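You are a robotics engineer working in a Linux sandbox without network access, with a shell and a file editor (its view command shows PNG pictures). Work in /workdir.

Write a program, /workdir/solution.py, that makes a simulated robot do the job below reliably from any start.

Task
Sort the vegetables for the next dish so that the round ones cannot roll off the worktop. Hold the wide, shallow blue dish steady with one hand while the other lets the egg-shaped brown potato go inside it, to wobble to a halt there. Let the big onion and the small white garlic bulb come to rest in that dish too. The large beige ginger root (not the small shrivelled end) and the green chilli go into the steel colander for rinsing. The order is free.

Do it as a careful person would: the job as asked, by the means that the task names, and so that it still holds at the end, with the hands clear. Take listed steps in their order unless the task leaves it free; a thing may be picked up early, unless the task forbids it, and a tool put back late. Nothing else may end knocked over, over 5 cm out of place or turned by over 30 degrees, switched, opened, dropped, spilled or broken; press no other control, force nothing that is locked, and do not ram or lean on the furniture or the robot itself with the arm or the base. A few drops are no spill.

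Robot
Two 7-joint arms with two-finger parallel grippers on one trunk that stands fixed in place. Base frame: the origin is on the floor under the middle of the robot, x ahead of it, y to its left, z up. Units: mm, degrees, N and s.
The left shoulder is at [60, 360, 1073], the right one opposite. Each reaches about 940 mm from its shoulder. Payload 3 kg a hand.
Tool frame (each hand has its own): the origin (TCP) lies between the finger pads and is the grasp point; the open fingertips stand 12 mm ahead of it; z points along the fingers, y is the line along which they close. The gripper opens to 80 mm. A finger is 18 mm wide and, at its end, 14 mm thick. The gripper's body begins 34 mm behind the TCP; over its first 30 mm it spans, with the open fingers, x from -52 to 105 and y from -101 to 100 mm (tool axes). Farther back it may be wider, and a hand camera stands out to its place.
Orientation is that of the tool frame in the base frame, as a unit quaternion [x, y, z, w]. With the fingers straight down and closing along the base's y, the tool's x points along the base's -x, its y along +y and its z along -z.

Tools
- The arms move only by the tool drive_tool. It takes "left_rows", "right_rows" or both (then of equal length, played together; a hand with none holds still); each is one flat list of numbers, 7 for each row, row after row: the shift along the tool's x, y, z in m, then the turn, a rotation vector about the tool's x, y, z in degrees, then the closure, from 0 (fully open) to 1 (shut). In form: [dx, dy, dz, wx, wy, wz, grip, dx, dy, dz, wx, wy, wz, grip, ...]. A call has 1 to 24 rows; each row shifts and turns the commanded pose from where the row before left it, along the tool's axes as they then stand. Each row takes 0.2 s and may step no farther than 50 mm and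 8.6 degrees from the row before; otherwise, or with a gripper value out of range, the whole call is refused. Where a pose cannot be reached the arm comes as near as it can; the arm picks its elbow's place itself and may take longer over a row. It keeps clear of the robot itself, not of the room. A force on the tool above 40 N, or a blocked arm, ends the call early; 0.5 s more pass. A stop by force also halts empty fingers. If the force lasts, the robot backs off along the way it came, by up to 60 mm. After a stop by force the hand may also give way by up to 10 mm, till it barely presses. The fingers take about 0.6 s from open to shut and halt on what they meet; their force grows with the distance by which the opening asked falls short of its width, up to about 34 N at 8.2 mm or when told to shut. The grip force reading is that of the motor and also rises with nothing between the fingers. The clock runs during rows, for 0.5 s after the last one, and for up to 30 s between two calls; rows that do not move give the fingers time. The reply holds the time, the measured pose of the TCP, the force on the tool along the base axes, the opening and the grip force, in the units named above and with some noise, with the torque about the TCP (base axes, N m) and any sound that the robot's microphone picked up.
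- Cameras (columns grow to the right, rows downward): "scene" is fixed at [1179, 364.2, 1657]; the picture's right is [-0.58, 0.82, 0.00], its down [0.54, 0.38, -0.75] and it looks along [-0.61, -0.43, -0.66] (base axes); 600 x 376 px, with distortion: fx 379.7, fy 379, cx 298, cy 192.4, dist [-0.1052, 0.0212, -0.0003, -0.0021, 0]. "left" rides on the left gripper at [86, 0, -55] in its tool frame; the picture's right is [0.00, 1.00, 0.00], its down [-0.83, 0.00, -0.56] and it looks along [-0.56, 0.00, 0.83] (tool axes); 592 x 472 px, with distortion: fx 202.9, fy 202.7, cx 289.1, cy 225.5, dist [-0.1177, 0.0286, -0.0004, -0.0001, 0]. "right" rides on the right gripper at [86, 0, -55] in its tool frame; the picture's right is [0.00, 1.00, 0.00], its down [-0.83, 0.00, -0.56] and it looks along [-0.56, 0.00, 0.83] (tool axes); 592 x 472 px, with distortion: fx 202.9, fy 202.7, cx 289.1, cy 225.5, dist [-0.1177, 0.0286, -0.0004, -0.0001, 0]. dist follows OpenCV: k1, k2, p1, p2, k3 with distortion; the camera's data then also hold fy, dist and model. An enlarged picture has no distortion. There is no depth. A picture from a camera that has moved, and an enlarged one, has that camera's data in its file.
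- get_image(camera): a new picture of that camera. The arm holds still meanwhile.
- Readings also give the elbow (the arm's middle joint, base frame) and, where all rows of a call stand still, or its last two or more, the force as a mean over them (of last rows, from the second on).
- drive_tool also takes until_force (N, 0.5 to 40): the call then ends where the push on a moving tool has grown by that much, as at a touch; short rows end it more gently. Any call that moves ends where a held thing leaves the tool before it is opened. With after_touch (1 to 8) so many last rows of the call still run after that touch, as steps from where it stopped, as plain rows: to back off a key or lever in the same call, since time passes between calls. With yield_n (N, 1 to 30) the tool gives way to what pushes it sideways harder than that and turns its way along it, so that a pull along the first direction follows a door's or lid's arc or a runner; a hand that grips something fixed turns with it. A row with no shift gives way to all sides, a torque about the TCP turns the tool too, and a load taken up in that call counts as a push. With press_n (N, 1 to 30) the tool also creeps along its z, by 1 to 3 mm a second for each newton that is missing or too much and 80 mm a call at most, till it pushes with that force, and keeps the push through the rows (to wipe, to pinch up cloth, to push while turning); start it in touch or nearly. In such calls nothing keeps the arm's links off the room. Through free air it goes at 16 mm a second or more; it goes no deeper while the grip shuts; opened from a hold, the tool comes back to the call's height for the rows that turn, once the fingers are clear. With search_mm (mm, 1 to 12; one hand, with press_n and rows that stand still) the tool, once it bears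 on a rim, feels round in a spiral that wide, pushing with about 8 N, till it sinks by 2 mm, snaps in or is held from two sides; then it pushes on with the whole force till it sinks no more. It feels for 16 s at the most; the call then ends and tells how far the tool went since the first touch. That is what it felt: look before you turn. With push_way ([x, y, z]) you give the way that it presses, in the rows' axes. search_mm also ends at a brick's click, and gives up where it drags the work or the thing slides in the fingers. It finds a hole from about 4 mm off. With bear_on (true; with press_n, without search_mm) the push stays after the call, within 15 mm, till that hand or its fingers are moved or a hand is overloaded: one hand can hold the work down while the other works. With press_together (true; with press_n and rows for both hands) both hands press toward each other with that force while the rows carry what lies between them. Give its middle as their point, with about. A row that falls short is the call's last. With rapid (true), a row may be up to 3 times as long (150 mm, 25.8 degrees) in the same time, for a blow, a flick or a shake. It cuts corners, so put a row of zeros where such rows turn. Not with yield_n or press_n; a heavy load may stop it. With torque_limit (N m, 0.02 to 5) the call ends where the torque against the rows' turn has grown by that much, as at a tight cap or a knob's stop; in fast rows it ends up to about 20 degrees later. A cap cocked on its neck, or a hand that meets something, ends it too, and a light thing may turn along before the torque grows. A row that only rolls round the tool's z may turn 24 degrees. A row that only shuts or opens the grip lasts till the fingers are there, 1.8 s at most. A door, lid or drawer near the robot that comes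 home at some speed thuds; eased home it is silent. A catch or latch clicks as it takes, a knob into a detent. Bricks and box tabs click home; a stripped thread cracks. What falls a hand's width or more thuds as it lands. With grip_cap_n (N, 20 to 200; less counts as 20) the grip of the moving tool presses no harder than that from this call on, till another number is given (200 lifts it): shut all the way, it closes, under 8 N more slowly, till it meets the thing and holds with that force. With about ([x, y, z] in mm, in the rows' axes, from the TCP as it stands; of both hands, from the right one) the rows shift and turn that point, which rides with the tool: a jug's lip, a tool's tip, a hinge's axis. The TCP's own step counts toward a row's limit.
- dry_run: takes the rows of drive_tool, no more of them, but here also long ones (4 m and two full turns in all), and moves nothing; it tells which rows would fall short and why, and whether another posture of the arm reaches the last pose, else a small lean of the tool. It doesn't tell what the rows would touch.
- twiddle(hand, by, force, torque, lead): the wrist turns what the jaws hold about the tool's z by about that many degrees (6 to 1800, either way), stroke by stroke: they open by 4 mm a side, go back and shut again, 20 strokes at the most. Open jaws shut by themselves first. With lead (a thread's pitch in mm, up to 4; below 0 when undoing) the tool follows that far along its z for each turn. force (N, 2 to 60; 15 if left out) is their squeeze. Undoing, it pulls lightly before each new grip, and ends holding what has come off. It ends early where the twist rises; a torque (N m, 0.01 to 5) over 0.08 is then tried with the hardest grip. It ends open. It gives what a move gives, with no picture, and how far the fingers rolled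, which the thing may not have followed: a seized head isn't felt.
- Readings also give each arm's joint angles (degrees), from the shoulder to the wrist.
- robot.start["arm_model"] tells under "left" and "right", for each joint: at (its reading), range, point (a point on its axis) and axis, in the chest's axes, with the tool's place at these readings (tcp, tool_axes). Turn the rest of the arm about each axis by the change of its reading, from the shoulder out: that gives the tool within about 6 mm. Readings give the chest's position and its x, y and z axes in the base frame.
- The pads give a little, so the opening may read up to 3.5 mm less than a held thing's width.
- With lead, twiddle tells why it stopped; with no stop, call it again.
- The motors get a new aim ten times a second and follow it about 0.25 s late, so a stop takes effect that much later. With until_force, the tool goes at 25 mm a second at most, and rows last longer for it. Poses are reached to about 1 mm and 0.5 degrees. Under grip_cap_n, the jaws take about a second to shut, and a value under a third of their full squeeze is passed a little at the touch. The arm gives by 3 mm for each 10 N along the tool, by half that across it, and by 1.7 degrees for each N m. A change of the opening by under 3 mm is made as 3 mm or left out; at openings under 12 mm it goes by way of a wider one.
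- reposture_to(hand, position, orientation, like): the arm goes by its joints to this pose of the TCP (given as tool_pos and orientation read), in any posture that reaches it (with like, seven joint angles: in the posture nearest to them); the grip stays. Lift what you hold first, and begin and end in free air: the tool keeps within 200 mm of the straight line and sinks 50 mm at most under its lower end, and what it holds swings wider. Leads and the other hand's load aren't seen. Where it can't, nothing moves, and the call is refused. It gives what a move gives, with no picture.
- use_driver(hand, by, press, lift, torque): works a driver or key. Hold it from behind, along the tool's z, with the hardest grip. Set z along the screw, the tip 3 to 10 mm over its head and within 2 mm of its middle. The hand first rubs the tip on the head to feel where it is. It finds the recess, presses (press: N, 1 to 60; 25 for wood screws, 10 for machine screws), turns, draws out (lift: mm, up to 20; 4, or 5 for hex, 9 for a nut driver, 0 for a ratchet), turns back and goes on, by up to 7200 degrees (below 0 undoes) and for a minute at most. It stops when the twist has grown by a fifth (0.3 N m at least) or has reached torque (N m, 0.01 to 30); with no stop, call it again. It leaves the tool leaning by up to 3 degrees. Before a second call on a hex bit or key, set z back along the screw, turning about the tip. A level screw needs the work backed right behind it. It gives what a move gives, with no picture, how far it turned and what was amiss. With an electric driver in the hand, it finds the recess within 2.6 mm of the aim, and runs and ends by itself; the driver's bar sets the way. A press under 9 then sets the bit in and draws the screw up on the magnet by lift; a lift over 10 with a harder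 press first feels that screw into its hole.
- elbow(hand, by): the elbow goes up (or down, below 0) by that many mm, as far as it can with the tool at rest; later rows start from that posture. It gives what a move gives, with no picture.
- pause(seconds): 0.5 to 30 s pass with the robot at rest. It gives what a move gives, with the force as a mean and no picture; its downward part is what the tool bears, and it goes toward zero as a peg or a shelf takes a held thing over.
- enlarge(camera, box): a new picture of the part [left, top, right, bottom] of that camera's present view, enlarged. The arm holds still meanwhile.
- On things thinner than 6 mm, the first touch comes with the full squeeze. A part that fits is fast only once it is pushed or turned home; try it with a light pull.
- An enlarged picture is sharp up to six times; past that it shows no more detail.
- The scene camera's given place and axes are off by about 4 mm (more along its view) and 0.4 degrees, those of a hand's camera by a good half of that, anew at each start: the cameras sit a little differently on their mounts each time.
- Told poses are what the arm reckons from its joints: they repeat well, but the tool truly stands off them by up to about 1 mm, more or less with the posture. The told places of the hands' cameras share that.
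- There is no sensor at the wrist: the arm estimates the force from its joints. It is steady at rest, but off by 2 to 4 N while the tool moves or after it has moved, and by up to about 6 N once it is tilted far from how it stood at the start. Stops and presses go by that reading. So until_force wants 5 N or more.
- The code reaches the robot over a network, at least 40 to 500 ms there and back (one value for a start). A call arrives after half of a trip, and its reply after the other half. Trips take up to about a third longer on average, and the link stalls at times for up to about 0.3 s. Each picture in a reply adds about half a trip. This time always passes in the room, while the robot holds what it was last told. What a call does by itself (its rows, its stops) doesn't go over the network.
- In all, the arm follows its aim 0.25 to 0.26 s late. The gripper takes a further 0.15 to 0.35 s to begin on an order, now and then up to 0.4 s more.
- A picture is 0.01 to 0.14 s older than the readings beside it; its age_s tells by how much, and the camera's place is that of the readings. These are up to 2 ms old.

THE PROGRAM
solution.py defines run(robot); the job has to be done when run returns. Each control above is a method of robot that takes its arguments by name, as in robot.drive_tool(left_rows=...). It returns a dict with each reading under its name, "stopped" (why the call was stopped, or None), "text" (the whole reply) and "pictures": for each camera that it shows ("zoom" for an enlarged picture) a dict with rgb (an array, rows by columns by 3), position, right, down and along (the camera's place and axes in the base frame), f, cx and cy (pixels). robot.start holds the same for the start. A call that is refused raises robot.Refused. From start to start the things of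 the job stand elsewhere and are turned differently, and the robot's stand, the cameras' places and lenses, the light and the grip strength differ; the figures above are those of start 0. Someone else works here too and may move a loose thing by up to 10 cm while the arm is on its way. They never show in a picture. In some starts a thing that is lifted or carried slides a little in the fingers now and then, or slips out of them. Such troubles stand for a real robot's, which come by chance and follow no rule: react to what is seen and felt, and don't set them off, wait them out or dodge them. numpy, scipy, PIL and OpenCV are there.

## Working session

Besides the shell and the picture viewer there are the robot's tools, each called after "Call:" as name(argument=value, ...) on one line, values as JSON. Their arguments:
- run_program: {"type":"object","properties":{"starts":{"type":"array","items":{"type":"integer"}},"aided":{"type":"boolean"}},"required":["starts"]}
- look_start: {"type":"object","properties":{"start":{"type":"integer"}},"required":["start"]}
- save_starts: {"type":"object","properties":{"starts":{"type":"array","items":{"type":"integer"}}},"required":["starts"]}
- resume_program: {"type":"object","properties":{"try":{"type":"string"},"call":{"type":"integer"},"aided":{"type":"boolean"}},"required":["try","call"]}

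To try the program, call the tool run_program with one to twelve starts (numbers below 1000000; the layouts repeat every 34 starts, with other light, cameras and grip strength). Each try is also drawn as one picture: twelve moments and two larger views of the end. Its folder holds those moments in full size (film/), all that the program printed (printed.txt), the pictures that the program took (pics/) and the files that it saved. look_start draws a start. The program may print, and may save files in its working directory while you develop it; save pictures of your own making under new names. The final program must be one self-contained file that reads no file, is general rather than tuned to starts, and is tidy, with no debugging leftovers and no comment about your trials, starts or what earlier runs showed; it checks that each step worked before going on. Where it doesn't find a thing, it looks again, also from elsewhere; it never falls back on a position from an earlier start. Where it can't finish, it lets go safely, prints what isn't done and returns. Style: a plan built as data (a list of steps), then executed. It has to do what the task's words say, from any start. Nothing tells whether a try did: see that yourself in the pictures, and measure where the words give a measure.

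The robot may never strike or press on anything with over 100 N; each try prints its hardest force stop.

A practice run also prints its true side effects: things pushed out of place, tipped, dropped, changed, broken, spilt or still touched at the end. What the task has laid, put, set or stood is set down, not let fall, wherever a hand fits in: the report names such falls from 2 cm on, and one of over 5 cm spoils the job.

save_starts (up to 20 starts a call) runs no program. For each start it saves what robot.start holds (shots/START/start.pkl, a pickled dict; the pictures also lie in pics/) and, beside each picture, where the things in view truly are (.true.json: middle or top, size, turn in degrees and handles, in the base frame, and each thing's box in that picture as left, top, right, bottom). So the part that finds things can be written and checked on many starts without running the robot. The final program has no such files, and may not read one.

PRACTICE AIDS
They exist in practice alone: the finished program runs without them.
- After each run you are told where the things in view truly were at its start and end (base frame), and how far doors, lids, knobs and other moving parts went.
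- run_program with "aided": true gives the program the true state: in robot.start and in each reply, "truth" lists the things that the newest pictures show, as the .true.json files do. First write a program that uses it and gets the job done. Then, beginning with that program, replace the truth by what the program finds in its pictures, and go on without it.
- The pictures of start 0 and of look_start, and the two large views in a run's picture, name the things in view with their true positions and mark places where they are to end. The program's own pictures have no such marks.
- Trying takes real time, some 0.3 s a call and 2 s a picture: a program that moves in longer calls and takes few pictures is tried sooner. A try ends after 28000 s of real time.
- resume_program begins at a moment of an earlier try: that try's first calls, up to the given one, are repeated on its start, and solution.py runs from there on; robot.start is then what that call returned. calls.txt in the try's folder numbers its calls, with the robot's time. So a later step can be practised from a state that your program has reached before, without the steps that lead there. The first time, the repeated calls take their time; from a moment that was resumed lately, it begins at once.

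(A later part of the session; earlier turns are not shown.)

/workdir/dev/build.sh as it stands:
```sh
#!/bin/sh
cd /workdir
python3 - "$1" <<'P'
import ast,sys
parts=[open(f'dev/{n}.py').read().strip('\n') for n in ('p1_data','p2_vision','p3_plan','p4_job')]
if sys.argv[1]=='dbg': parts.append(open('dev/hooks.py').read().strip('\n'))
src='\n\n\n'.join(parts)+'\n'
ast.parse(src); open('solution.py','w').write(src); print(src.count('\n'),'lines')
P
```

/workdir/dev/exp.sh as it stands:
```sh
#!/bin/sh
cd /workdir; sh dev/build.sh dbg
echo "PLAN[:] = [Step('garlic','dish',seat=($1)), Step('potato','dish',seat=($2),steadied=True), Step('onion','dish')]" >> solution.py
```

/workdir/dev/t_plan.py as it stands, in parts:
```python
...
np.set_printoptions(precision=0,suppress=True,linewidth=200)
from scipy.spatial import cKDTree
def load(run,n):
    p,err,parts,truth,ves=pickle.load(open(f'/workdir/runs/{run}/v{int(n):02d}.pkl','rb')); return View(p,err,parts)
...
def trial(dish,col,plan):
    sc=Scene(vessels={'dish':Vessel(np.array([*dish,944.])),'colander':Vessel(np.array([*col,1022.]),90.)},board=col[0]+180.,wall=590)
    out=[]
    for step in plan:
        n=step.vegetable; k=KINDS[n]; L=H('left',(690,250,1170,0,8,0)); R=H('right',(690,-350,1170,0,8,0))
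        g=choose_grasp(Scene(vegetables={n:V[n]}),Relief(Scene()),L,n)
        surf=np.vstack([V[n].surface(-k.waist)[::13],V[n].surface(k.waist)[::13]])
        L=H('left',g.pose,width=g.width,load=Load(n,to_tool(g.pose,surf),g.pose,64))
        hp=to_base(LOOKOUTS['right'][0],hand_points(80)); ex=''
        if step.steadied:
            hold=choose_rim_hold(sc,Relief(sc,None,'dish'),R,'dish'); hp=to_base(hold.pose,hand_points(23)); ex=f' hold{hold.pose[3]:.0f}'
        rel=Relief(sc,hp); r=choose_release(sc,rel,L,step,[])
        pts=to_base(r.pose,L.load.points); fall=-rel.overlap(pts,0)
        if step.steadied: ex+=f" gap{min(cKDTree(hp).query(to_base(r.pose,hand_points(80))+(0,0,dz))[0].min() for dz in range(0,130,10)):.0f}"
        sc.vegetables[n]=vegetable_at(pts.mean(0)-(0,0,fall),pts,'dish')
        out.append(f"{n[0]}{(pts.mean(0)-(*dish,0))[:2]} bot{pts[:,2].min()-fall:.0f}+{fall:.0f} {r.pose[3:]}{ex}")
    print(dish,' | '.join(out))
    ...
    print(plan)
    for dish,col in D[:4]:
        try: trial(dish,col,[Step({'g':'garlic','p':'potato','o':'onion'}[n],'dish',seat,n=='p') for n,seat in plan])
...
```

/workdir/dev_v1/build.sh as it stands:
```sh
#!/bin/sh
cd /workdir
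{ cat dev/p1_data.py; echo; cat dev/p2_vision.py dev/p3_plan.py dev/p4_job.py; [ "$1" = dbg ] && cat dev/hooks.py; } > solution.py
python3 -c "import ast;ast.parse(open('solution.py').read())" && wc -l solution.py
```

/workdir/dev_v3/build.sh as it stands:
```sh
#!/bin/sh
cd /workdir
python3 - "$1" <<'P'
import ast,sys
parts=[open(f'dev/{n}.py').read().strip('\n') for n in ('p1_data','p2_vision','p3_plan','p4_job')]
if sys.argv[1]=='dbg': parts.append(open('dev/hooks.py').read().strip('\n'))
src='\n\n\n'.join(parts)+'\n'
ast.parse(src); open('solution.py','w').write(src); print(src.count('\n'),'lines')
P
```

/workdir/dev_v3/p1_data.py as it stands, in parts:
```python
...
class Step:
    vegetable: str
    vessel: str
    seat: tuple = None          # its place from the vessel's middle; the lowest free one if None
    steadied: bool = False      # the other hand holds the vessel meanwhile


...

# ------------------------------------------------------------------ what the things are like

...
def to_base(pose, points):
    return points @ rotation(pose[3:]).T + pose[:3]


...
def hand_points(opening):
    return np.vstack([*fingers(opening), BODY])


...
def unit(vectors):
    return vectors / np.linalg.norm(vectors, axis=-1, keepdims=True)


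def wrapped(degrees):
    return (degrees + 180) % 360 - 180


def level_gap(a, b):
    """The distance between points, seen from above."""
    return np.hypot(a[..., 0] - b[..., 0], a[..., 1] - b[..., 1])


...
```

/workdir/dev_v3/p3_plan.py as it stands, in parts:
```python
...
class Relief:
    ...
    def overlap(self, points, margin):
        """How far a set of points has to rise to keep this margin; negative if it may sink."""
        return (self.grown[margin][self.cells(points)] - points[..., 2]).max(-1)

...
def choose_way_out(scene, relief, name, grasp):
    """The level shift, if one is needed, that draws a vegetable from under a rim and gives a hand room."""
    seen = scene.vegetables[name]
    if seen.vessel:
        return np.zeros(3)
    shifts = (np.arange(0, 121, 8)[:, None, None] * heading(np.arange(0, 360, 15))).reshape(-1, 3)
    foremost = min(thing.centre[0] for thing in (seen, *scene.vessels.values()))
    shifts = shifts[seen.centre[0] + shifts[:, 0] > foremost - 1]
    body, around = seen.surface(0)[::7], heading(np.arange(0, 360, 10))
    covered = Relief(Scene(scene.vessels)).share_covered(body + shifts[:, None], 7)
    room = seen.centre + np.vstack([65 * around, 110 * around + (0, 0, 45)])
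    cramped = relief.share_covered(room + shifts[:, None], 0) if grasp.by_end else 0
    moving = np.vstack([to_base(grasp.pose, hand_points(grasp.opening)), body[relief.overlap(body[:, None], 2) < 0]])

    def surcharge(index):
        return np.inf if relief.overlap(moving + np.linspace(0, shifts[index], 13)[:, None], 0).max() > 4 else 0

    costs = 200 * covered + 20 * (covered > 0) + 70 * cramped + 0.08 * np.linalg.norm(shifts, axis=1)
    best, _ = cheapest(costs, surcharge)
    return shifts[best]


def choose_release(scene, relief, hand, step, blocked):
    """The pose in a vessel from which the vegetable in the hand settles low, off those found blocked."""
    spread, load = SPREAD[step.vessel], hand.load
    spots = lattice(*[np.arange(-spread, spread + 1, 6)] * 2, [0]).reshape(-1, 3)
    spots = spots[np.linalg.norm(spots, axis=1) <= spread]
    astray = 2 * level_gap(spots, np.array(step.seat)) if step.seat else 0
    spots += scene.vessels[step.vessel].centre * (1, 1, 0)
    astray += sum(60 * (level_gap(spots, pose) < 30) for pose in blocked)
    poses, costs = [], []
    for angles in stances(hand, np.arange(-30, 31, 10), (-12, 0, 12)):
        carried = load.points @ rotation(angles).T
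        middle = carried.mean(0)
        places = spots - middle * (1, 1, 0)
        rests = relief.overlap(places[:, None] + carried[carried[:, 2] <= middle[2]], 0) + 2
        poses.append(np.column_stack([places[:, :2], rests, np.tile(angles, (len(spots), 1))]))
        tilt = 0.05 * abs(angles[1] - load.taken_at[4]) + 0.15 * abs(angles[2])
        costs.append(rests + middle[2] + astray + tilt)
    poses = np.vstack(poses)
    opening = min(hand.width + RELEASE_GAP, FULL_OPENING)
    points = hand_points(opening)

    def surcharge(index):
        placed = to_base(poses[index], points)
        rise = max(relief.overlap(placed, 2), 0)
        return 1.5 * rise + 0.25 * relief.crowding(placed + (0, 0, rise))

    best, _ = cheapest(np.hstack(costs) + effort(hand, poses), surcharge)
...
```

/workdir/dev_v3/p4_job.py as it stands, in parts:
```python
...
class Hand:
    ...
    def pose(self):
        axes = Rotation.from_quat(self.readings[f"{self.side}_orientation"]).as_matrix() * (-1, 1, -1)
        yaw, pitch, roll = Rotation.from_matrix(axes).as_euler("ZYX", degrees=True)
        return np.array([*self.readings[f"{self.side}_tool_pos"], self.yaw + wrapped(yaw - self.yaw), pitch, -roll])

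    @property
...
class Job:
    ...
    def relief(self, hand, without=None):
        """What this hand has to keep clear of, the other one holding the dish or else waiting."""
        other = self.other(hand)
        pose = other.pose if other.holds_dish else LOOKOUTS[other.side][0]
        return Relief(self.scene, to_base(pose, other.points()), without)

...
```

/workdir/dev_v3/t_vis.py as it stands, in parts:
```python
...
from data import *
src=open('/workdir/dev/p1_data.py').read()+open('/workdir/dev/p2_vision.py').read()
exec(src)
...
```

```bash
cd /workdir; cat > dev/rel.sh <<'E'
for d in "$@"; do echo "--- $d $(grep '^END pot' $d/printed.txt)"; sed 's/ j\[.*el[-0-9]*//' $d/log.txt | awk "/== Step\(vegetable='garlic'/{f=1} f" | grep -E "choose_release|truth moved (potato|onion|garlic|dish)|STOP|sound|heard" | cut -c1-110 | awk '/choose_release/{print substr($0,16,62); next} /truth moved/{ if ($0 ~ /9[0-8][0-9]\.\] tilt/) print "      " $3, substr($0,index($0,"] [")+2); next} {print "      STOP", $0}' ; done
E
sh dev/rel.sh runs/024_start*; grep -E "LOOK.*potato@" runs/024_start*/log.txt | cut -c10-150
```

```text
--- runs/024_start74 END potato r26 z933 garlic r35 z935 onion r38 z956
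left ['garlic', []] [658.7 -93.3 936.3 -30.  -10.   12. ] open
      garlic [657. -92. 940.] tilt 23
      garlic [ 664. -103.  932.] tilt 0
left ['potato', []] [700.8 -58.1 965.1 -90.    0.  -12. ] open
      potato [703. -80. 933.] tilt 15
      garlic [ 657. -114.  935.] tilt 19
left ['onion', []] [ 694.3 -152.5  969.9  -60.   -30.     0. ]
      STOP   #83 t163.3 l n5 {'until_force': 7.0} -> [ 693.6 -152.1  971.3  -59.7  -30.1   -0. ] w71.2 g21.1 F[1.9, 0.8, 
      onion [ 694. -151.  969.] tilt 60
      onion [ 690. -139.  956.] tilt 77
--- runs/024_start75 END potato r29 z939 garlic r28 z932 onion r36 z954
left ['garlic', []] [712.2 -40.9 936.2 -30.  -10.   12. ] open
      garlic [713. -39. 940.] tilt 23
      garlic [717. -50. 932.] tilt 0
left ['potato', []] [750.3  -7.8 965.9 -90.  -10.  -12. ] open
      potato [753. -27. 939.] tilt 43
      garlic [712. -57. 932.] tilt 4
      STOP   #72 t127.5 l n8 {'until_force': 7.0} -> [ 817.3  335.9  941.2 -110.1   30.1    0. ] w77.3 g0.0 F[-1.9, 0.6, 
left ['onion', []] [ 733.1 -100.   970.6  -75.   -30.     0. ]
      onion [ 733. -102.  969.] tilt 60
      onion [736. -88. 954.] tilt 81
--- runs/024_start82 END potato r27 z936 garlic r35 z936 onion r39 z953
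left ['garlic', []] [609.8 -43.8 936.2 -15.   10.    0. ] open
      garlic [612. -42. 941.] tilt 0
      garlic [613. -42. 932.] tilt 1
left ['potato', []] [651.6  -7.7 966.6 -90.    0.    0. ] open
      potato [645. -29. 936.] tilt 18
      garlic [605. -60. 936.] tilt 30
left ['onion', []] [ 638.9 -110.2  969.3  -75.   -10.     0. ]
      STOP   #82 t154.6 l n5 {'until_force': 7.0} -> [ 638.9 -110.4  972.1  -75.1  -10.    -0. ] w71.5 g27.0 F[-0.7, 3.6,
      onion [ 639. -108.  971.] tilt 40
      onion [635. -91. 953.] tilt 56
      garlic [604. -53. 936.] tilt 30
--- runs/024_start83 END potato r41 z953 garlic r31 z932 onion r34 z947
left ['garlic', []] [662.2   9.9 936.4 -30.  -10.   12. ] open
      garlic [659.  13. 939.] tilt 24
      garlic [666.   2. 932.] tilt 0
left ['potato', []] [701.4  41.4 964.6  30.   10.    0. ] open
      potato [699.  38. 953.] tilt 4
      garlic [659.  -7. 932.] tilt 1
left ['onion', []] [717.  -31.5 957.8 -45.  -10.    0. ] open 
      onion [714. -27. 953.] tilt 40
      onion [712. -28. 947.] tilt 42
start74/log.txt:LOOK v18 left dish~[-1.  -0.8] garlic@dis~[-2.5 -2.1] potato@dis~[ 1.4 -3.4]
start74/log.txt:LOOK v19 left dish~[-1.  -0.8] garlic@dis~[-2.5 -2.1] potato@dis~[ 1.5 -3.1]
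start74/log.txt:LOOK v20 right chilli~[ 5.1 -0.3] dish~[-1.2 -0.2] garlic@dis~[-6.6 -2.9] ginger~[2.7 1.8] onion~[-1.8 -5.7] potato@dis~[-0.3
start74/log.txt:LOOK v21 left dish~[-1.  -1.8] garlic@dis~[-6.3 -4.4] onion~[-0.4 -2.6] potato@dis~[-0.  -2.8]
start74/log.txt:LOOK v22 left dish~[-0.8 -1. ] onion~[-0.6 -2.3] potato@dis~[ 0.2 -2.1]
start74/log.txt:LOOK v27 left chilli~[11.7 -4.6] dish~[-0.5 -1. ] garlic@dis~[-0.3 -2.7] onion@dis~[  5.8 -16.8] potato@dis~[ 1.6 -2.7]
start74/log.txt:LOOK v28 left chilli~[12.1 -4.7] dish~[-0.5 -1. ] garlic@dis~[-6.9 -0.4] onion@dis~[  5.8 -16.8] potato@dis~[ 1.2 -2.6]
start74/log.txt:LOOK v29 right dish~[-1.2 -0.5] garlic@dis~[-4.6  0.1] ginger~[3.  0.8] onion@dis~[ 1.4 -7.2] potato@dis~[ 0.9 -2.2]
start75/log.txt:LOOK v18 left dish~[0.5 2.2] garlic@dis~[6.  4.5] potato@dis~[-1.1 -6.6]
start75/log.txt:LOOK v19 left dish~[0.5 2. ] garlic@dis~[6.  4.2] potato@dis~[-1.2 -6.8]
start75/log.txt:LOOK v20 right chilli~[3.4 8.1] dish~[0.5 0.2] garlic@dis~[ 0.3 -0.7] ginger~[-1.3  6.7] potato@dis~[-1.2 -8.6]
start75/log.txt:LOOK v27 left chilli~[4.6 5.1] dish~[2.5 1.5] garlic@dis~[-7.5  3.1] ginger~[2.5 6.1] onion@dis~[ 3.8 -7. ] potato@dis~[-0.1 
start75/log.txt:LOOK v28 left chilli~[4.5 5. ] dish~[2.5 1.2] garlic@dis~[-5.3  4.1] ginger~[2.4 6.1] onion@dis~[ 3.7 -7.1] potato@dis~[-0.1 
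start75/log.txt:LOOK v29 right chilli~[0.1 3.4] dish~[-0.5 -0.5] garlic@dis~[-8.8  1.6] onion@dis~[ 0.6 -8.7] potato@dis~[-2.6 -3.7]
start75/log.txt:LOOK v30 right colander~[-1.2 -0.8] dish~[2.8 0. ] ginger~[2.4 1.4] potato@dis~[ 0.7 -3.2]
start82/log.txt:LOOK v18 left dish~[-0.8  0. ] garlic@dis~[-11.7  -1.5] potato@dis~[-1.9 -4.5]
start82/log.txt:LOOK v19 left dish~[-0.8 -0.2] garlic@dis~[-11.7  -1.8] potato@dis~[-1.9 -4.5]
start82/log.txt:LOOK v20 right chilli~[-1.2  4.5] dish~[0. 0.] garlic@dis~[-7.9 -1.7] ginger~[ 4.3 -0.6] onion~[-1.7 -2.2] potato@dis~[-2.1 -
start82/log.txt:LOOK v21 left dish~[-0.2 -5.5] garlic@dis~[-8.2 -7.2] onion~[-1.4 -1.2] potato@dis~[-2.3 -6.4]
start82/log.txt:LOOK v22 left onion~[-1.3 -1.1] potato@dis~[-2.3 -6.4]
start82/log.txt:LOOK v27 left chilli~[-5.   8.1] dish~[-1.   0.2] garlic@dis~[-13.    0.5] ginger~[ 2.6 -1.8] onion@dis~[-1.5 -6.6] potato@di
start82/log.txt:LOOK v28 left chilli~[-4.8  8. ] dish~[-1.   0.2] garlic@dis~[-11.7   1.6] ginger~[ 2.8 -1.7] onion@dis~[-1.4 -6.4] potato@di
start82/log.txt:LOOK v29 right dish~[0.  0.5] garlic@dis~[-10.8   2.1] onion@dis~[ 1.1 -6.3] potato@dis~[-1.6 -1.4]
start83/log.txt:LOOK v18 left dish~[0.  0.2] garlic@dis~[ 0.1 -3.1] potato@dis~[0.2 0.6]
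start83/log.txt:LOOK v19 left dish~[0.  0.5] garlic@dis~[ 0.  -3.1] potato@dis~[0.2 0.6]
start83/log.txt:LOOK v20 right dish~[-2.  -0.5] garlic@dis~[-0.8 -1.5] potato@dis~[-1.3 -1.7]
start83/log.txt:LOOK v27 left chilli~[-7.1  3.1] dish~[1.  0.2] garlic@dis~[-1.9 -6.1] onion@dis~[ 4.1 -5.7] potato@dis~[1.3 0. ]
start83/log.txt:LOOK v28 left chilli~[-7.2  3.3] dish~[1.  0.2] garlic@dis~[-1.6 -6.6] onion@dis~[ 4.4 -5.9] potato@dis~[1.3 0.3]
start83/log.txt:LOOK v29 right chilli~[-9.1 -0.3] dish~[-1.5 -3. ] garlic@dis~[-5.  -6.9] ginger~[1.9 1.6] onion@dis~[ 3.7 -8. ] potato@dis~[
start83/log.txt:LOOK v30 right colander~[-0.5 -2.5] dish~[-2.8 -7.5] garlic@dis~[ -6.2 -11.4] ginger~[ 2.2 -2.3] onion@dis~[  2.5 -12.5] pota
```

View /workdir/runs/024_start82/film.png

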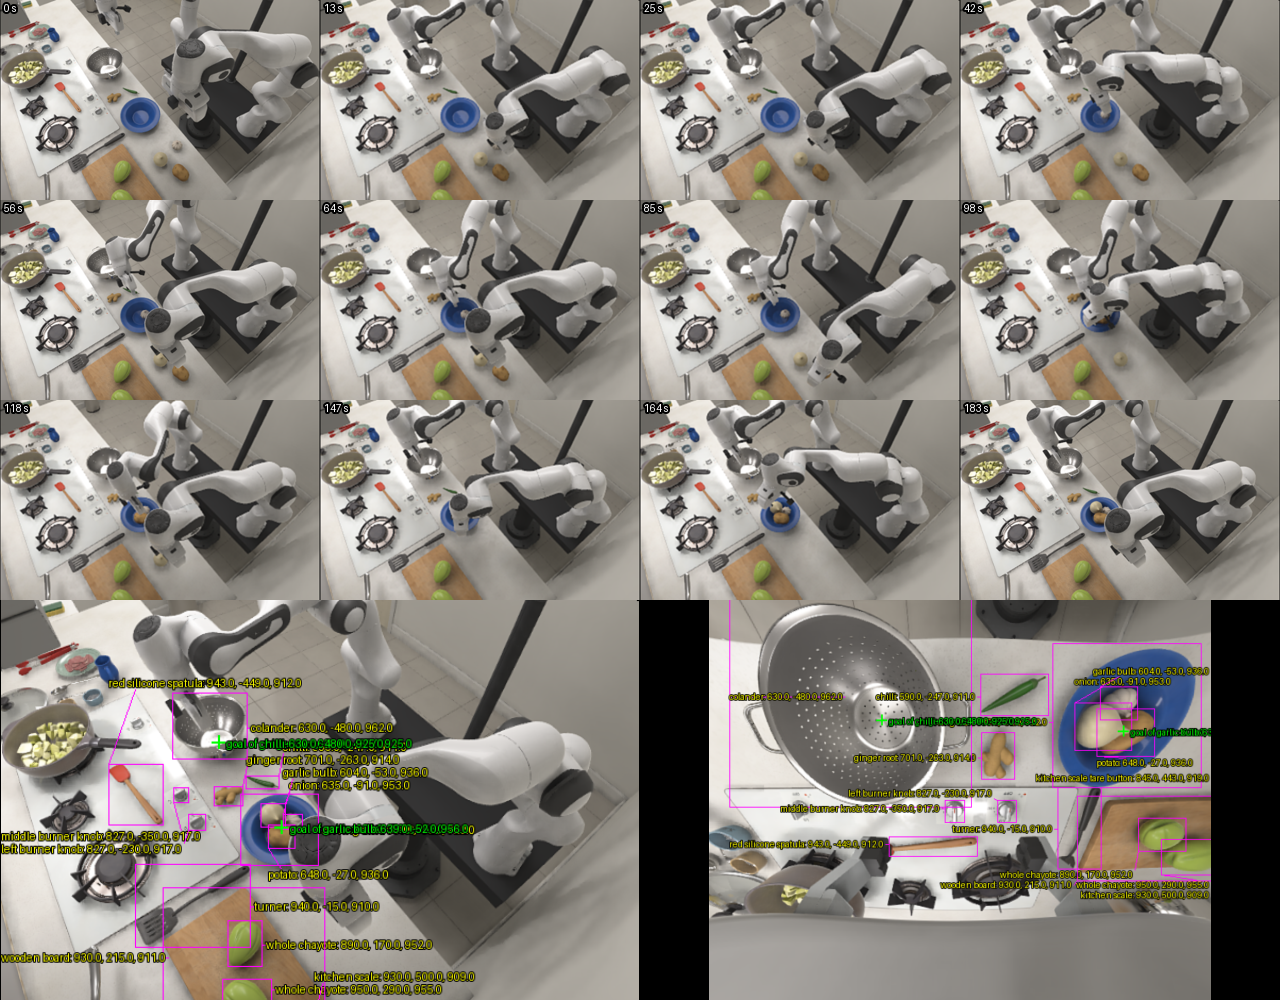

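```bash
cd /workdir; python3 dev/t_plan.py "[[('g',(-12,-30)),('p',(24,18)),('o',None)],[('g',(0,-30)),('p',(24,24)),('o',None)],[('g',(-18,-24)),('p',(24,18)),('o',None)],[('g',(-30,0)),('p',(18,36)),('o',None)]]" 2>&1 | tail -30; sh dev/exp.sh "-12,-30" "24,18"
```

```text
[('g', (-12, -30)), ('p', (24, 18)), ('o', None)]
(640, -50) g[-12. -30.] bot905+8 [45. 10. 12.] | p[24. 24.] bot987+-57 [45. 20. 12.] hold20 gap20 | o[-54.   0.] bot930+2 [-165.   30.    0.]
(690, -100) g[-12. -30.] bot905+8 [45. 10. 12.] | p[18. 24.] bot986+-64 [-120.  -30.  -12.] hold20 gap20 | o[-54.  -0.] bot930+2 [-165.   30.    0.]
(740, -50) g[-12. -30.] bot910+6 [ 45. -10.  12.] | p[18. 24.] bot987+-66 [-105.  -30.  -12.] hold15 gap19 | o[-54.   6.] bot930+2 [-165.   30.    0.]
(740, -100) g[-12. -30.] bot906+16 [  0. -20.  12.] | p[18. 24.] bot987+-66 [-105.  -30.  -12.] hold15 gap19 | o[-54.   6.] bot930+2 [-165.   30.    0.]
[('g', (0, -30)), ('p', (24, 24)), ('o', None)]
(640, -50) g[  0. -30.] bot905+4 [-90. -20.   0.] | p[24. 24.] bot982+-62 [-75. -30.   0.] hold5 gap20 | o[-42.   6.] bot920+2 [ 15. -30.   0.]
(690, -100) g[  0. -30.] bot905+4 [-90. -20.   0.] | p[24. 24.] bot919+2 [-75. -20.   0.] hold-25 gap16 | o[-42.   6.] bot919+2 [-15. -10.   0.]
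(740, -50) g[  0. -30.] bot905+8 [-45. -20.  12.] | p[24. 24.] bot918+2 [-75. -30.   0.] hold-30 gap12 | o[-42.   6.] bot919+2 [-15. -10.   0.]
(740, -100) g[ -0. -30.] bot905+15 [-15. -20.  12.] | p[24. 24.] bot919+2 [-75. -20. -12.] hold-30 gap12 | o[-42.   6.] bot918+2 [  0. -20.   0.]
[('g', (-18, -24)), ('p', (24, 18)), ('o', None)]
(640, -50) g[-18. -24.] bot905+8 [30. 10. 12.] | p[24. 24.] bot927+2 [-135.  -10.  -12.] hold15 gap13 | o[-54.  12.] bot933+2 [ 0. 20.  0.]
(690, -100) g[-18. -24.] bot907+7 [30.  0. 12.] | p[18. 24.] bot986+-64 [-120.  -30.  -12.] hold20 gap20 | o[-54.   6.] bot930+2 [  0. -30.   0.]
(740, -50) g[-18. -24.] bot908+6 [ 30. -10.  12.] | p[24. 24.] bot991+-71 [-75. -30.   0.] hold10 gap19 | o[-48.  18.] bot928+2 [  0. -30.   0.]
(740, -100) g[-18. -24.] bot907+8 [ 30. -20.  12.] | p[18. 24.] bot987+-66 [-105.  -30.  -12.] hold15 gap19 | o[-54.  12.] bot931+2 [  0. -30.   0.]
[('g', (-30, 0)), ('p', (18, 36)), ('o', None)]
(640, -50) g[-30.   0.] bot905+9 [ 0. 10.  0.] | p[18. 36.] bot928+2 [30. 10.  0.] hold-10 gap19 | o[ 18. -36.] bot911+2 [-60. -10.   0.]
(690, -100) g[-30.   0.] bot909+5 [  0. -10.   0.] | p[18. 36.] bot931+2 [-105.  -10.  -12.] hold-10 gap20 | o[  6. -48.] bot919+2 [-60. -20.   0.]
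(740, -50) g[-30.   0.] bot908+5 [  0. -20.   0.] | p[18. 36.] bot931+2 [-105.  -10.  -12.] hold-10 gap20 | o[ 12. -48.] bot920+2 [-60. -30.   0.]
(740, -100) g[-30.   0.] bot908+5 [  0. -20.   0.] | p[18. 36.] bot924+3 [-60. -30.  12.] hold-10 gap26 | o[ -0. -48.] bot923+2 [-75. -30. -12.]
1448 lines
```

```bash
cd /workdir; sh dev/exp.sh "-30,0" "18,36"
```

```text
1448 lines
```

Call:
run_program(starts=[76,77,78,79], aided=true)

```text
start 76: the program ran to its end; ended at 192 s after 101 calls; force stops 0; side effects: none; picture: runs/025_start76/film.png
truly, at the start (base frame, mm): potato middle [714.0, 468.0, 926.0], turned 166.0 degrees; serving dish middle [667.0, -12.0, 922.0], turned -93.0 degrees; onion middle [596.0, 256.0, 939.0], turned 62.0 degrees; garlic bulb middle [792.0, 173.0, 926.0], turned 86.0 degrees; ginger root middle [783.0, -204.0, 914.0], turned -103.0 degrees; colander middle [680.0, -430.0, 962.0], turned -90.0 degrees; chilli middle [629.0, -168.0, 911.0], turned -8.0 degrees
truly, at the end (base frame, mm): potato middle [685.0, 8.0, 949.0], turned 55.0 degrees; serving dish middle [667.0, -14.0, 922.0], turned -93.0 degrees; onion middle [676.0, -63.0, 968.0], turned 30.0 degrees; garlic bulb middle [639.0, -27.0, 934.0], turned 71.0 degrees; ginger root middle [783.0, -204.0, 914.0], turned -103.0 degrees; colander middle [680.0, -430.0, 962.0], turned -90.0 degrees; chilli middle [629.0, -168.0, 911.0], turned -8.0 degrees; middle burner knob middle [877.0, -300.0, 917.0], turned to 0.0 degrees (shut 0.0, open 170.0); whole chayote middle [940.0, 221.0, 952.0], turned -150.0 degrees; left burner knob middle [877.0, -180.0, 917.0], turned to 0.0 degrees (shut 0.0, open 170.0); wooden board middle [980.0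, 265.0, 911.0], turned -88.0 degrees; whole chayote middle [1000.0, 340.0, 955.0], turned -65.0 degrees; kitchen scale tare button middle [895.0, 494.0, 919.0], slid to -0.0 (shut 0.0, open 2.0); red silicone spatula middle [993.0, -399.0, 912.0], turned -82.0 degrees; turner middle [990.0, 35.0, 910.0], turned 0.0 degrees
truly, parts that move: middle burner knob turns from 0 (shut) to 170 (open) degrees: 0 at the start, 0 to 0 on the way, 0 at the end; left burner knob turns from 0 (shut) to 170 (open) degrees: 0 at the start, 0 to 0 on the way, 0 at the end; kitchen scale tare button slides from 0 (shut) to 2 (open) mm: -0 at the start, -0 to -0 on the way, -0 at the end; store cupboard door turns from 0 (shut) to 108 (open) degrees: 0 at the start, 0 to 0 on the way, 0 at the end; right burner knob turns from 0 (shut) to 170 (open) degrees: 0 at the start, 0 to 0 on the way, 0 at the end
All the vegetables are sorted.
END potato r28 z949 garlic r31 z934 onion r50 z968

start 77: the program ran to its end; ended at 181 s after 99 calls; force stops 0; side effects: none; picture: runs/025_start77/film.png
truly, at the start (base frame, mm): potato middle [663.0, 297.0, 926.0], turned 52.0 degrees; serving dish middle [740.0, -50.0, 922.0], turned -90.0 degrees; onion middle [816.0, 377.0, 939.0], turned -136.0 degrees; garlic bulb middle [723.0, 164.0, 926.0], turned 117.0 degrees; ginger root middle [764.0, -260.0, 914.0], turned 77.0 degrees; colander middle [730.0, -480.0, 962.0], turned -90.0 degrees; chilli middle [660.0, -240.0, 911.0], turned -90.0 degrees
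truly, at the end (base frame, mm): potato middle [761.0, -31.0, 933.0], turned -50.0 degrees; serving dish middle [740.0, -52.0, 922.0], turned -90.0 degrees; onion middle [748.0, -95.0, 962.0], turned -111.0 degrees; garlic bulb middle [711.0, -56.0, 933.0], turned 84.0 degrees; ginger root middle [764.0, -260.0, 914.0], turned 77.0 degrees; colander middle [730.0, -480.0, 962.0], turned -90.0 degrees; chilli middle [660.0, -240.0, 911.0], turned -90.0 degrees; middle burner knob middle [927.0, -350.0, 917.0], turned to 0.0 degrees (shut 0.0, open 170.0); left burner knob middle [927.0, -230.0, 917.0], turned to 0.0 degrees (shut 0.0, open 170.0); whole chayote middle [990.0, 170.0, 952.0], turned -150.0 degrees; kitchen scale tare button middle [945.0, 443.0, 919.0], slid to -0.0 (shut 0.0, open 2.0); whole chayote middle [1050.0, 290.0, 955.0], turned -65.0 degrees; wooden board middle [1030.0, 215.0, 911.0], turned -88.0 degrees
truly, parts that move: kitchen scale tare button slides from 0 (shut) to 2 (open) mm: -0 at the start, -0 to -0 on the way, -0 at the end; middle burner knob turns from 0 (shut) to 170 (open) degrees: 0 at the start, 0 to 0 on the way, 0 at the end; left burner knob turns from 0 (shut) to 170 (open) degrees: 0 at the start, 0 to 0 on the way, 0 at the end; store cupboard door turns from 0 (shut) to 108 (open) degrees: 0 at the start, 0 to 0 on the way, 0 at the end
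All the vegetables are sorted.
END potato r30 z933 garlic r29 z933 onion r44 z962

start 78: the program ran to its end; ended at 167 s after 98 calls; force stops 0; side effects: none; picture: runs/025_start78/film.png
truly, at the start (base frame, mm): potato middle [558.0, 180.0, 926.0], turned -50.0 degrees; serving dish middle [640.0, -100.0, 922.0], turned -90.0 degrees; onion middle [688.0, 191.0, 939.0], turned 27.0 degrees; garlic bulb middle [695.0, 71.0, 926.0], turned 48.0 degrees; ginger root middle [735.0, -290.0, 914.0], turned 58.0 degrees; colander middle [630.0, -530.0, 962.0], turned -90.0 degrees; chilli middle [547.0, -336.0, 911.0], turned 178.0 degrees
truly, at the end (base frame, mm): potato middle [657.0, -78.0, 934.0], turned -48.0 degrees; serving dish middle [639.0, -102.0, 922.0], turned -90.0 degrees; onion middle [645.0, -140.0, 954.0], turned -93.0 degrees; garlic bulb middle [610.0, -107.0, 933.0], turned -4.0 degrees; ginger root middle [735.0, -290.0, 914.0], turned 58.0 degrees; colander middle [630.0, -530.0, 962.0], turned -90.0 degrees; chilli middle [547.0, -336.0, 911.0], turned 178.0 degrees; middle burner knob middle [827.0, -400.0, 917.0], turned to 0.0 degrees (shut 0.0, open 170.0); left burner knob middle [827.0, -280.0, 917.0], turned to 0.0 degrees (shut 0.0, open 170.0); whole chayote middle [890.0, 121.0, 952.0], turned -150.0 degrees; kitchen scale tare button middle [845.0, 394.0, 919.0], slid to -0.0 (shut 0.0, open 2.0); whole chayote middle [950.0, 240.0, 955.0], turned -65.0 degrees; wooden board middle [930.0, 165.0, 911.0], turned -88.0 degrees; red silicone spatula middle [943.0, -499.0, 912.0], turned -82.0 degrees; kitchen scale middle [930.0, 450.0, 909.0], turned -89.0 degrees
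truly, parts that move: middle burner knob turns from 0 (shut) to 170 (open) degrees: 0 at the start, 0 to 0 on the way, 0 at the end; left burner knob turns from 0 (shut) to 170 (open) degrees: 0 at the start, 0 to 0 on the way, 0 at the end; kitchen scale tare button slides from 0 (shut) to 2 (open) mm: -0 at the start, -0 to -0 on the way, -0 at the end; store cupboard door turns from 0 (shut) to 108 (open) degrees: 0 at the start, 0 to 0 on the way, 0 at the end; right burner knob turns from 0 (shut) to 170 (open) degrees: 0 at the start, 0 to 0 on the way, 0 at the end
All the vegetables are sorted.
END potato r30 z934 garlic r29 z933 onion r38 z954

start 79: the program ran to its end; ended at 186 s after 96 calls; force stops 0; side effects: none; picture: runs/025_start79/film.png
truly, at the start (base frame, mm): potato middle [688.0, 445.0, 926.0], turned 66.0 degrees; serving dish middle [690.0, -50.0, 922.0], turned -90.0 degrees; onion middle [602.0, 244.0, 939.0], turned -101.0 degrees; garlic bulb middle [805.0, 145.0, 926.0], turned 3.0 degrees; ginger root middle [719.0, -373.0, 914.0], turned 131.0 degrees; colander middle [656.0, -601.0, 962.0], turned 86.0 degrees; chilli middle [634.0, -227.0, 911.0], turned -146.0 degrees
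truly, at the end (base frame, mm): potato middle [711.0, -31.0, 933.0], turned -49.0 degrees; serving dish middle [690.0, -52.0, 922.0], turned -90.0 degrees; onion middle [691.0, -88.0, 954.0], turned 168.0 degrees; garlic bulb middle [660.0, -54.0, 933.0], turned -1.0 degrees; ginger root middle [719.0, -373.0, 914.0], turned 131.0 degrees; colander middle [656.0, -601.0, 962.0], turned 86.0 degrees; chilli middle [634.0, -227.0, 911.0], turned -146.0 degrees; middle burner knob middle [877.0, -350.0, 917.0], turned to 0.0 degrees (shut 0.0, open 170.0); whole chayote middle [940.0, 170.0, 952.0], turned -150.0 degrees; left burner knob middle [877.0, -230.0, 917.0], turned to 0.0 degrees (shut 0.0, open 170.0); kitchen scale tare button middle [895.0, 443.0, 919.0], slid to -0.0 (shut 0.0, open 2.0); whole chayote middle [1000.0, 290.0, 955.0], turned -65.0 degrees; wooden board middle [980.0, 215.0, 911.0], turned -88.0 degrees; red silicone spatula middle [993.0, -449.0, 912.0], turned -82.0 degrees
truly, parts that move: middle burner knob turns from 0 (shut) to 170 (open) degrees: 0 at the start, 0 to 0 on the way, 0 at the end; left burner knob turns from 0 (shut) to 170 (open) degrees: 0 at the start, 0 to 0 on the way, 0 at the end; kitchen scale tare button slides from 0 (shut) to 2 (open) mm: -0 at the start, -0 to -0 on the way, -0 at the end; store cupboard door turns from 0 (shut) to 108 (open) degrees: 0 at the start, 0 to 0 on the way, 0 at the end; right burner knob turns from 0 (shut) to 170 (open) degrees: 0 at the start, 0 to 0 on the way, 0 at the end
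All the vegetables are sorted.
END potato r30 z933 garlic r30 z933 onion r36 z954
```

```bash
cd /workdir; sh dev/rel.sh runs/025_start*
```

```text
--- runs/025_start76 END potato r28 z949 garlic r31 z934 onion r50 z968
left ['garlic', []] [639.7 -11.3 933.5   0.   10.    0. ] open
      garlic [644. -12. 936.] tilt 20
      garlic [636. -11. 934.] tilt 8
left ['potato', []] [ 686.    24.6  957.5 -135.   -10.     0. 
      potato [686.   8. 949.] tilt 19
      garlic [640. -28. 934.] tilt 14
left ['onion', []] [677.7 -68.7 970.7 -45.  -10.    0. ] open 
      STOP   #83 t156.0 l n5 {'until_force': 7.0} -> [677.7 -69.4 974.4 -45.   -9.8  -0.3] w71.2 g27.3 F[0.9, 0.3, -0.2] 
      onion [676. -67. 973.] tilt 42
      onion [676. -63. 968.] tilt 45
--- runs/025_start77 END potato r30 z933 garlic r29 z933 onion r44 z962
left ['garlic', []] [708.6 -49.  936.8   0.  -10.    0. ] open
      garlic [708. -49. 942.] tilt 20
      garlic [718. -48. 932.] tilt 0
left ['potato', []] [757.5 -12.4 964.4 -75.  -20.    0. ] open
      potato [761. -31. 933.] tilt 17
      garlic [711. -56. 933.] tilt 5
left ['onion', []] [749.  -95.6 967.7 -60.  -30.    0. ] open 
      onion [748. -95. 966.] tilt 60
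--- runs/025_start78 END potato r30 z934 garlic r29 z933 onion r38 z954
left ['garlic', []] [611.3 -99.2 936.1   0.    0.    0. ] open
      garlic [610. -99. 941.] tilt 10
      garlic [614. -99. 932.] tilt 0
left ['potato', []] [657.  -63.5 960.7 -90.    0.    0. ] open
      potato [657. -78. 934.] tilt 19
      garlic [ 610. -109.  933.] tilt 12
left ['onion', []] [ 640.4 -151.8  969.3  -75.   -20.     0. ]
      onion [ 639. -149.  966.] tilt 50
      onion [ 645. -140.  954.] tilt 61
--- runs/025_start79 END potato r30 z933 garlic r30 z933 onion r36 z954
left ['garlic', []] [661.5 -49.8 936.1   0.    0.    0. ] open
      garlic [665. -50. 940.] tilt 10
      garlic [662. -49. 932.] tilt 0
left ['potato', []] [707.9 -13.9 963.9 -90.  -10.    0. ] open
      potato [708. -30. 933.] tilt 17
      garlic [660. -57. 933.] tilt 13
left ['onion', []] [ 690.3 -102.   969.8  -75.   -20.     0. ]
      onion [ 689. -100.  968.] tilt 51
      onion [691. -88. 954.] tilt 64
```

```bash
cd /workdir; python3 - <<'E'
s=open('dev/p3_plan.py').read()
old="""        tilt = 0.05 * abs(angles[1] - load.taken_at[4]) + 0.15 * abs(angles[2])
        costs.append(rests + middle[2] + astray + tilt)
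"""
new="""        tilt = 0.05 * abs(angles[1] - load.taken_at[4]) + 0.15 * abs(angles[2])
        jutting = np.ptp(carried[:, :2] @ unit(np.array(step.seat))) if step.seat else 0
        costs.append(rests + middle[2] + astray + tilt + JUT * jutting)
"""
assert old in s
s=s.replace(old,new)
open('dev/p3_plan.py','w').write(s)
E
for J in 1 2; do sed "s/^from scipy.spatial import cKDTree/from scipy.spatial import cKDTree\nJUT=$J/; s/pts.mean(0)-(\*dish,0))\[:2\]}/pts.mean(0)-(*dish,0))}/" dev/t_plan.py > dev/t_plan2.py; echo JUT $J; python3 dev/t_plan2.py "[[('p',(18,12)),('g',(-36,12)),('o',None)],[('p',(24,12)),('g',(-36,18)),('o',None)],[('p',(-24,12)),('g',(36,18)),('o',None)]]" 2>&1 | tail -30; done
```

```text
JUT 1
[('p', (18, 12)), ('g', (-36, 12)), ('o', None)]
(640, -50) p[ 18.  18. 950.] bot988+-73 [-75. -30.   0.] hold-10 gap16 | g[-42.  12. 943.] bot919+2 [  0. -30. -12.] | o[-24. -48. 964.] bot930+2 [-105.   30.  -12.]
(690, -100) p[ 18.  18. 950.] bot988+-73 [-75. -30.   0.] hold-10 gap16 | g[-42.  12. 943.] bot919+2 [  0. -30. -12.] | o[-42. -48. 970.] bot935+2 [-105.   10.  -12.]
(740, -50) p[ 18.  18. 950.] bot988+-73 [-75. -30.   0.] hold-10 gap16 | g[-42.  12. 943.] bot919+2 [  0. -30. -12.] | o[-48. -42. 974.] bot936+2 [ 30. -30.   0.]
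(740, -100) p[ 12.  18. 946.] bot991+-80 [-75. -30.   0.] hold-10 gap15 | g[-48.  12. 949.] bot926+2 [  0. -30. -12.] | o[-48. -42. 983.] bot947+2 [ 45. -10.  12.]
[('p', (24, 12)), ('g', (-36, 18)), ('o', None)]
(640, -50) p[ 24.  18. 954.] bot983+-64 [-75. -30.   0.] hold-10 gap15 | g[-36.  18. 940.] bot916+2 [-15. -30. -12.] | o[-24. -42. 959.] bot925+2 [-120.   30.    0.]
(690, -100) p[ 24.  18. 954.] bot983+-64 [-75. -30.   0.] hold-10 gap15 | g[-36.  18. 940.] bot916+2 [-15. -30. -12.] | o[-36. -42. 965.] bot929+2 [-105.    0.  -12.]
(740, -50) p[ 24.  18. 954.] bot983+-64 [-75. -30.   0.] hold-10 gap15 | g[-36.  18. 940.] bot916+2 [-15. -30. -12.] | o[-48. -36. 970.] bot932+2 [ 30. -30.   0.]
(740, -100) p[ 24.  18. 951.] bot912+4 [-75. -30. -12.] hold-10 gap11 | g[-36.  18. 940.] bot916+2 [-15. -30. -12.] | o[-18. -48. 960.] bot922+2 [-90. -30. -12.]
[('p', (-24, 12)), ('g', (36, 18)), ('o', None)]
(640, -50) p[-30.  18. 955.] bot990+-72 [60. 30.  0.] hold-10 gap8 | g[ 48.  18. 952.] bot928+2 [-150.  -30.  -12.] | o[ -0. -54. 964.] bot928+2 [-30.   0. -12.]
(690, -100) p[-30.  18. 955.] bot990+-72 [60. 30.  0.] hold-10 gap8 | g[ 36.  18. 993.] bot914+61 [-30. -10.  12.] | o[ 42.  48. 995.] bot958+2 [-15. -10.  12.]
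(740, -50) p[-24.  24. 954.] bot983+-65 [-105.  -30.    0.] hold-10 gap19 | g[  36.   18. 1002.] bot910+73 [-15. -20.  12.] | o[-24. -60. 972.] bot936+2 [-60. -10. -12.]
(740, -100) p[-24.  24. 954.] bot983+-65 [-105.  -30.    0.] hold-10 gap19 | g[  30.   18. 1039.] bot1015+2 [ 15. -30.  12.] | o[ -18.  -54. 1028.] bot991+2 [-45. -30. -12.]
JUT 2
[('p', (18, 12)), ('g', (-36, 12)), ('o', None)]
(640, -50) p[ 12.  18. 952.] bot981+-65 [-60. -30.  12.] hold-10 gap12 | g[-48.  12. 949.] bot926+2 [-15. -30. -12.] | o[-24. -48. 964.] bot930+2 [-105.   30.  -12.]
(690, -100) p[ 12.  18. 952.] bot981+-65 [-60. -30.  12.] hold-10 gap12 | g[-48.  12. 949.] bot926+2 [-15. -30. -12.] | o[-36. -54. 971.] bot935+2 [-90.   0. -12.]
(740, -50) p[  6.  18. 948.] bot986+-73 [-60. -30.   0.] hold-10 gap9 | g[-48.  -0. 948.] bot924+2 [ 15. -30. -12.] | o[-30. -54. 983.] bot946+2 [  0. -30. -12.]
(740, -100) p[  6.  18. 948.] bot986+-73 [-60. -30.   0.] hold-10 gap9 | g[-54.   6. 954.] bot931+2 [ 15. -30.   0.] | o[-42. -48. 990.] bot954+2 [-90. -10. -12.]
[('p', (24, 12)), ('g', (-36, 18)), ('o', None)]
(640, -50) p[ 24.  18. 954.] bot983+-64 [-75. -30.   0.] hold-10 gap15 | g[-36.  18. 940.] bot916+2 [-15. -30. -12.] | o[-24. -42. 959.] bot925+2 [-120.   30.    0.]
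(690, -100) p[ 24.  18. 954.] bot983+-64 [-75. -30.   0.] hold-10 gap15 | g[-36.  18. 940.] bot916+2 [-15. -30. -12.] | o[-36. -42. 965.] bot929+2 [-105.    0.  -12.]
(740, -50) p[ 24.  18. 954.] bot983+-64 [-75. -30.   0.] hold-10 gap15 | g[-36.  18. 940.] bot916+2 [-15. -30. -12.] | o[-48. -36. 970.] bot932+2 [ 30. -30.   0.]
(740, -100) p[ 24.  18. 951.] bot912+4 [-75. -30. -12.] hold-10 gap11 | g[-36.  18. 940.] bot916+2 [-15. -30. -12.] | o[-18. -48. 960.] bot922+2 [-90. -30. -12.]
[('p', (-24, 12)), ('g', (36, 18)), ('o', None)]
(640, -50) p[-30.  18. 955.] bot990+-72 [60. 30.  0.] hold-10 gap8 | g[ 48.  18. 952.] bot928+2 [-150.  -30.  -12.] | o[ -0. -54. 964.] bot928+2 [-30.   0. -12.]
(690, -100) p[-30.  18. 955.] bot990+-72 [60. 30.  0.] hold-10 gap8 | g[ 36.  18. 993.] bot914+61 [-30. -10.  12.] | o[ 42.  48. 995.] bot958+2 [-15. -10.  12.]
(740, -50) p[-24.  24. 954.] bot983+-65 [-105.  -30.    0.] hold-10 gap19 | g[  30.   18. 1039.] bot1017+2 [ 15. -30.   0.] | o[-36. -54. 971.] bot991+-52 [-120.   30.  -12.]
(740, -100) p[-24.  24. 954.] bot983+-65 [-105.  -30.    0.] hold-10 gap19 | g[  30.   18. 1039.] bot1015+2 [ 15. -30.  12.] | o[ -18.  -54. 1028.] bot991+2 [-45. -30. -12.]
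```

```bash
cd /workdir; cp dev_v3/p3_plan.py dev/p3_plan.py; python3 - <<'E'
s=open('dev/p3_plan.py').read()
old="    astray = 2 * level_gap(spots, np.array(step.seat)) if step.seat else 0\n"
new="    astray = np.minimum(2 * level_gap(spots, np.array(step.seat)), 32) if step.seat else 0\n"
assert old in s; s=s.replace(old,new)
old="""    moving = np.vstack([to_base(grasp.pose, hand_points(grasp.opening)), body[relief.overlap(body[:, None], 2) < 0]])
"""
new="""    uncovered = body[relief.overlap(body[:, None], 2) < 0]
    moving = np.vstack([to_base(grasp.pose, hand_points(grasp.opening)), uncovered])
"""
assert old in s; s=s.replace(old,new)
open('dev/p3_plan.py','w').write(s)
s=open('dev/p4_job.py').read()
old="""        return np.array([*self.readings[f"{self.side}_tool_pos"], self.yaw + wrapped(yaw - self.yaw), pitch, -roll])
"""
new="""        position = self.readings[f"{self.side}_tool_pos"]
        return np.array([*position, self.yaw + wrapped(yaw - self.yaw), pitch, -roll])
"""
assert old in s; s=s.replace(old,new)
open('dev/p4_job.py','w').write(s)
s=open('dev/p1_data.py').read()
old=s[s.index("    seat: tuple = None"):s.index("# ------------------------------------------------------------------ what the things")]
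new='''    seat: tuple = None          # its preferred place from the vessel's middle; else the lowest free one
    steadied: bool = False      # the other hand holds the vessel meanwhile


# Garlic and potato are seated side by side, which leaves the onion room low in the dish.
PLAN = [
    Step("chilli", "colander"),
    Step("ginger", "colander"),
    Step("garlic", "dish", seat=(-30, 6)),
    Step("potato", "dish", seat=(12, 42), steadied=True),
    Step("onion", "dish"),
]


'''
s=s.replace(old,new)
open('dev/p1_data.py','w').write(s)
E
sed "s/pts.mean(0)-(\*dish,0))\[:2\]}/pts.mean(0)-(*dish,0))}/; s/in D\[:4\]/in D/" dev/t_plan.py > dev/t_plan2.py; python3 dev/t_plan2.py "[[('g',(-30,6)),('p',(12,42)),('o',None)],[('g',(6,30)),('p',(12,42)),('o',None)],[('g',(0,0)),('p',(12,42)),('o',None)],[('g',(-18,24)),('p',(12,42)),('o',None)]]" 2>&1 | tail -30
```

```text
[('g', (-30, 6)), ('p', (12, 42)), ('o', None)]
(640, -50) g[-30.   6. 931.] bot908+5 [-30. -10.  12.] | p[ 12.  42. 964.] bot930+2 [30. 20.  0.] hold-10 gap25 | o[ 24. -30. 945.] bot909+2 [-45. -10.   0.]
(690, -100) g[-30.   6. 931.] bot908+5 [-30. -10.  12.] | p[ 12.  42. 968.] bot934+2 [-90. -20.   0.] hold-10 gap31 | o[ 12. -42. 951.] bot914+2 [-60. -20.   0.]
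(740, -50) g[-30.   6. 931.] bot908+5 [-30. -10.  12.] | p[ 12.  42. 967.] bot936+2 [-105.  -10.  -12.] hold-10 gap25 | o[  6. -42. 950.] bot913+2 [-60. -20.   0.]
(740, -100) g[-30.   6. 933.] bot909+6 [-15. -20.   0.] | p[ 12.  42. 968.] bot930+2 [-60. -30.  12.] hold-10 gap33 | o[ 18. -42. 954.] bot916+3 [-60. -30. -12.]
(667, 0) g[-30.   6. 931.] bot905+11 [-15.  10.   0.] | p[ 12.  42. 962.] bot934+2 [-90.   0.   0.] hold-10 gap15 | o[ -0. -42. 950.] bot914+2 [-90.   0.   0.]
[('g', (6, 30)), ('p', (12, 42)), ('o', None)]
(640, -50) g[  6.  30. 928.] bot905+8 [-75.  10. -12.] | p[ 12.  42. 983.] bot952+2 [30. 10.  0.] hold-10 gap23 | o[-12. -30. 941.] bot954+-45 [-120.   30.  -12.]
(690, -100) g[  6.  30. 931.] bot906+9 [-75.   0. -12.] | p[ 12.  42. 985.] bot954+2 [-60. -10.   0.] hold-10 gap26 | o[-18. -24. 943.] bot952+-45 [ 30. -30.  12.]
(740, -50) g[  6.  30. 933.] bot908+7 [-90. -10. -12.] | p[ 12.  42. 989.] bot955+2 [-60. -20.   0.] hold-10 gap28 | o[-12. -30. 941.] bot907+2 [-135.   30.  -12.]
(740, -100) g[  6.  30. 934.] bot907+8 [-75. -20. -12.] | p[ 12.  42. 990.] bot956+2 [-45. -20.   0.] hold-10 gap18 | o[-24. -24. 943.] bot909+2 [-150.   30.  -12.]
(667, 0) g[  6.  30. 928.] bot905+8 [-75.  10. -12.] | p[ 12.  42. 983.] bot952+2 [30. 10.  0.] hold-10 gap23 | o[ -6. -30. 939.] bot956+-49 [-105.   20.    0.]
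[('g', (0, 0)), ('p', (12, 42)), ('o', None)]
(640, -50) g[  0.   0. 922.] bot905+2 [0. 0. 0.] | p[ 12.  42. 964.] bot930+2 [-45. -20.   0.] hold-10 gap19 | o[-36. -36. 963.] bot928+2 [30. 10.  0.]
(690, -100) g[  0.  -0. 924.] bot905+2 [-30. -10.   0.] | p[ 12.  42. 966.] bot932+2 [-45. -20.   0.] hold-10 gap18 | o[-36. -36. 962.] bot925+2 [  0. -20.   0.]
(740, -50) g[  0.  -0. 922.] bot905+2 [-165.   20.    0.] | p[ 12.  42. 965.] bot931+2 [-45. -20.   0.] hold-10 gap18 | o[-36. -36. 962.] bot925+2 [  0. -20.   0.]
(740, -100) g[ -0.  -0. 924.] bot905+2 [-165.   30.    0.] | p[ 12.  42. 966.] bot932+2 [-45. -20.   0.] hold-10 gap18 | o[-48.  12. 964.] bot926+2 [ 15. -30.   0.]
(667, 0) g[  0.  -0. 922.] bot905+2 [30. 10.  0.] | p[ 12.  42. 965.] bot931+2 [-45. -20.   0.] hold-10 gap18 | o[-36. -36. 963.] bot928+2 [30. 10.  0.]
[('g', (-18, 24)), ('p', (12, 42)), ('o', None)]
(640, -50) g[-18.  24. 929.] bot905+8 [-30.  10. -12.] | p[ 12.  42. 973.] bot942+2 [-60. -10.   0.] hold-10 gap24 | o[  6. -36. 945.] bot947+-35 [-105.   20.  -12.]
(690, -100) g[-18.  24. 931.] bot907+6 [-30. -10. -12.] | p[ 12.  42. 977.] bot946+2 [-60. -10.   0.] hold-10 gap24 | o[-12. -36. 947.] bot912+2 [-120.   10.  -12.]
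(740, -50) g[-18.  24. 931.] bot907+6 [-30. -10. -12.] | p[ 12.  42. 976.] bot939+2 [-90. -30.   0.] hold-10 gap43 | o[-24. -36. 953.] bot919+2 [-135.   30.  -12.]
(740, -100) g[-18.  24. 934.] bot908+8 [-60. -20.   0.] | p[ 12.  42. 979.] bot942+2 [-75. -30.   0.] hold-10 gap41 | o[-36. -30. 960.] bot923+2 [ 30. -20.  12.]
(667, 0) g[-18.  24. 929.] bot905+8 [-30.  10. -12.] | p[ 12.  42. 973.] bot942+2 [-60. -10.   0.] hold-10 gap24 | o[ -0. -36. 945.] bot911+2 [-105.   30.  -12.]
```

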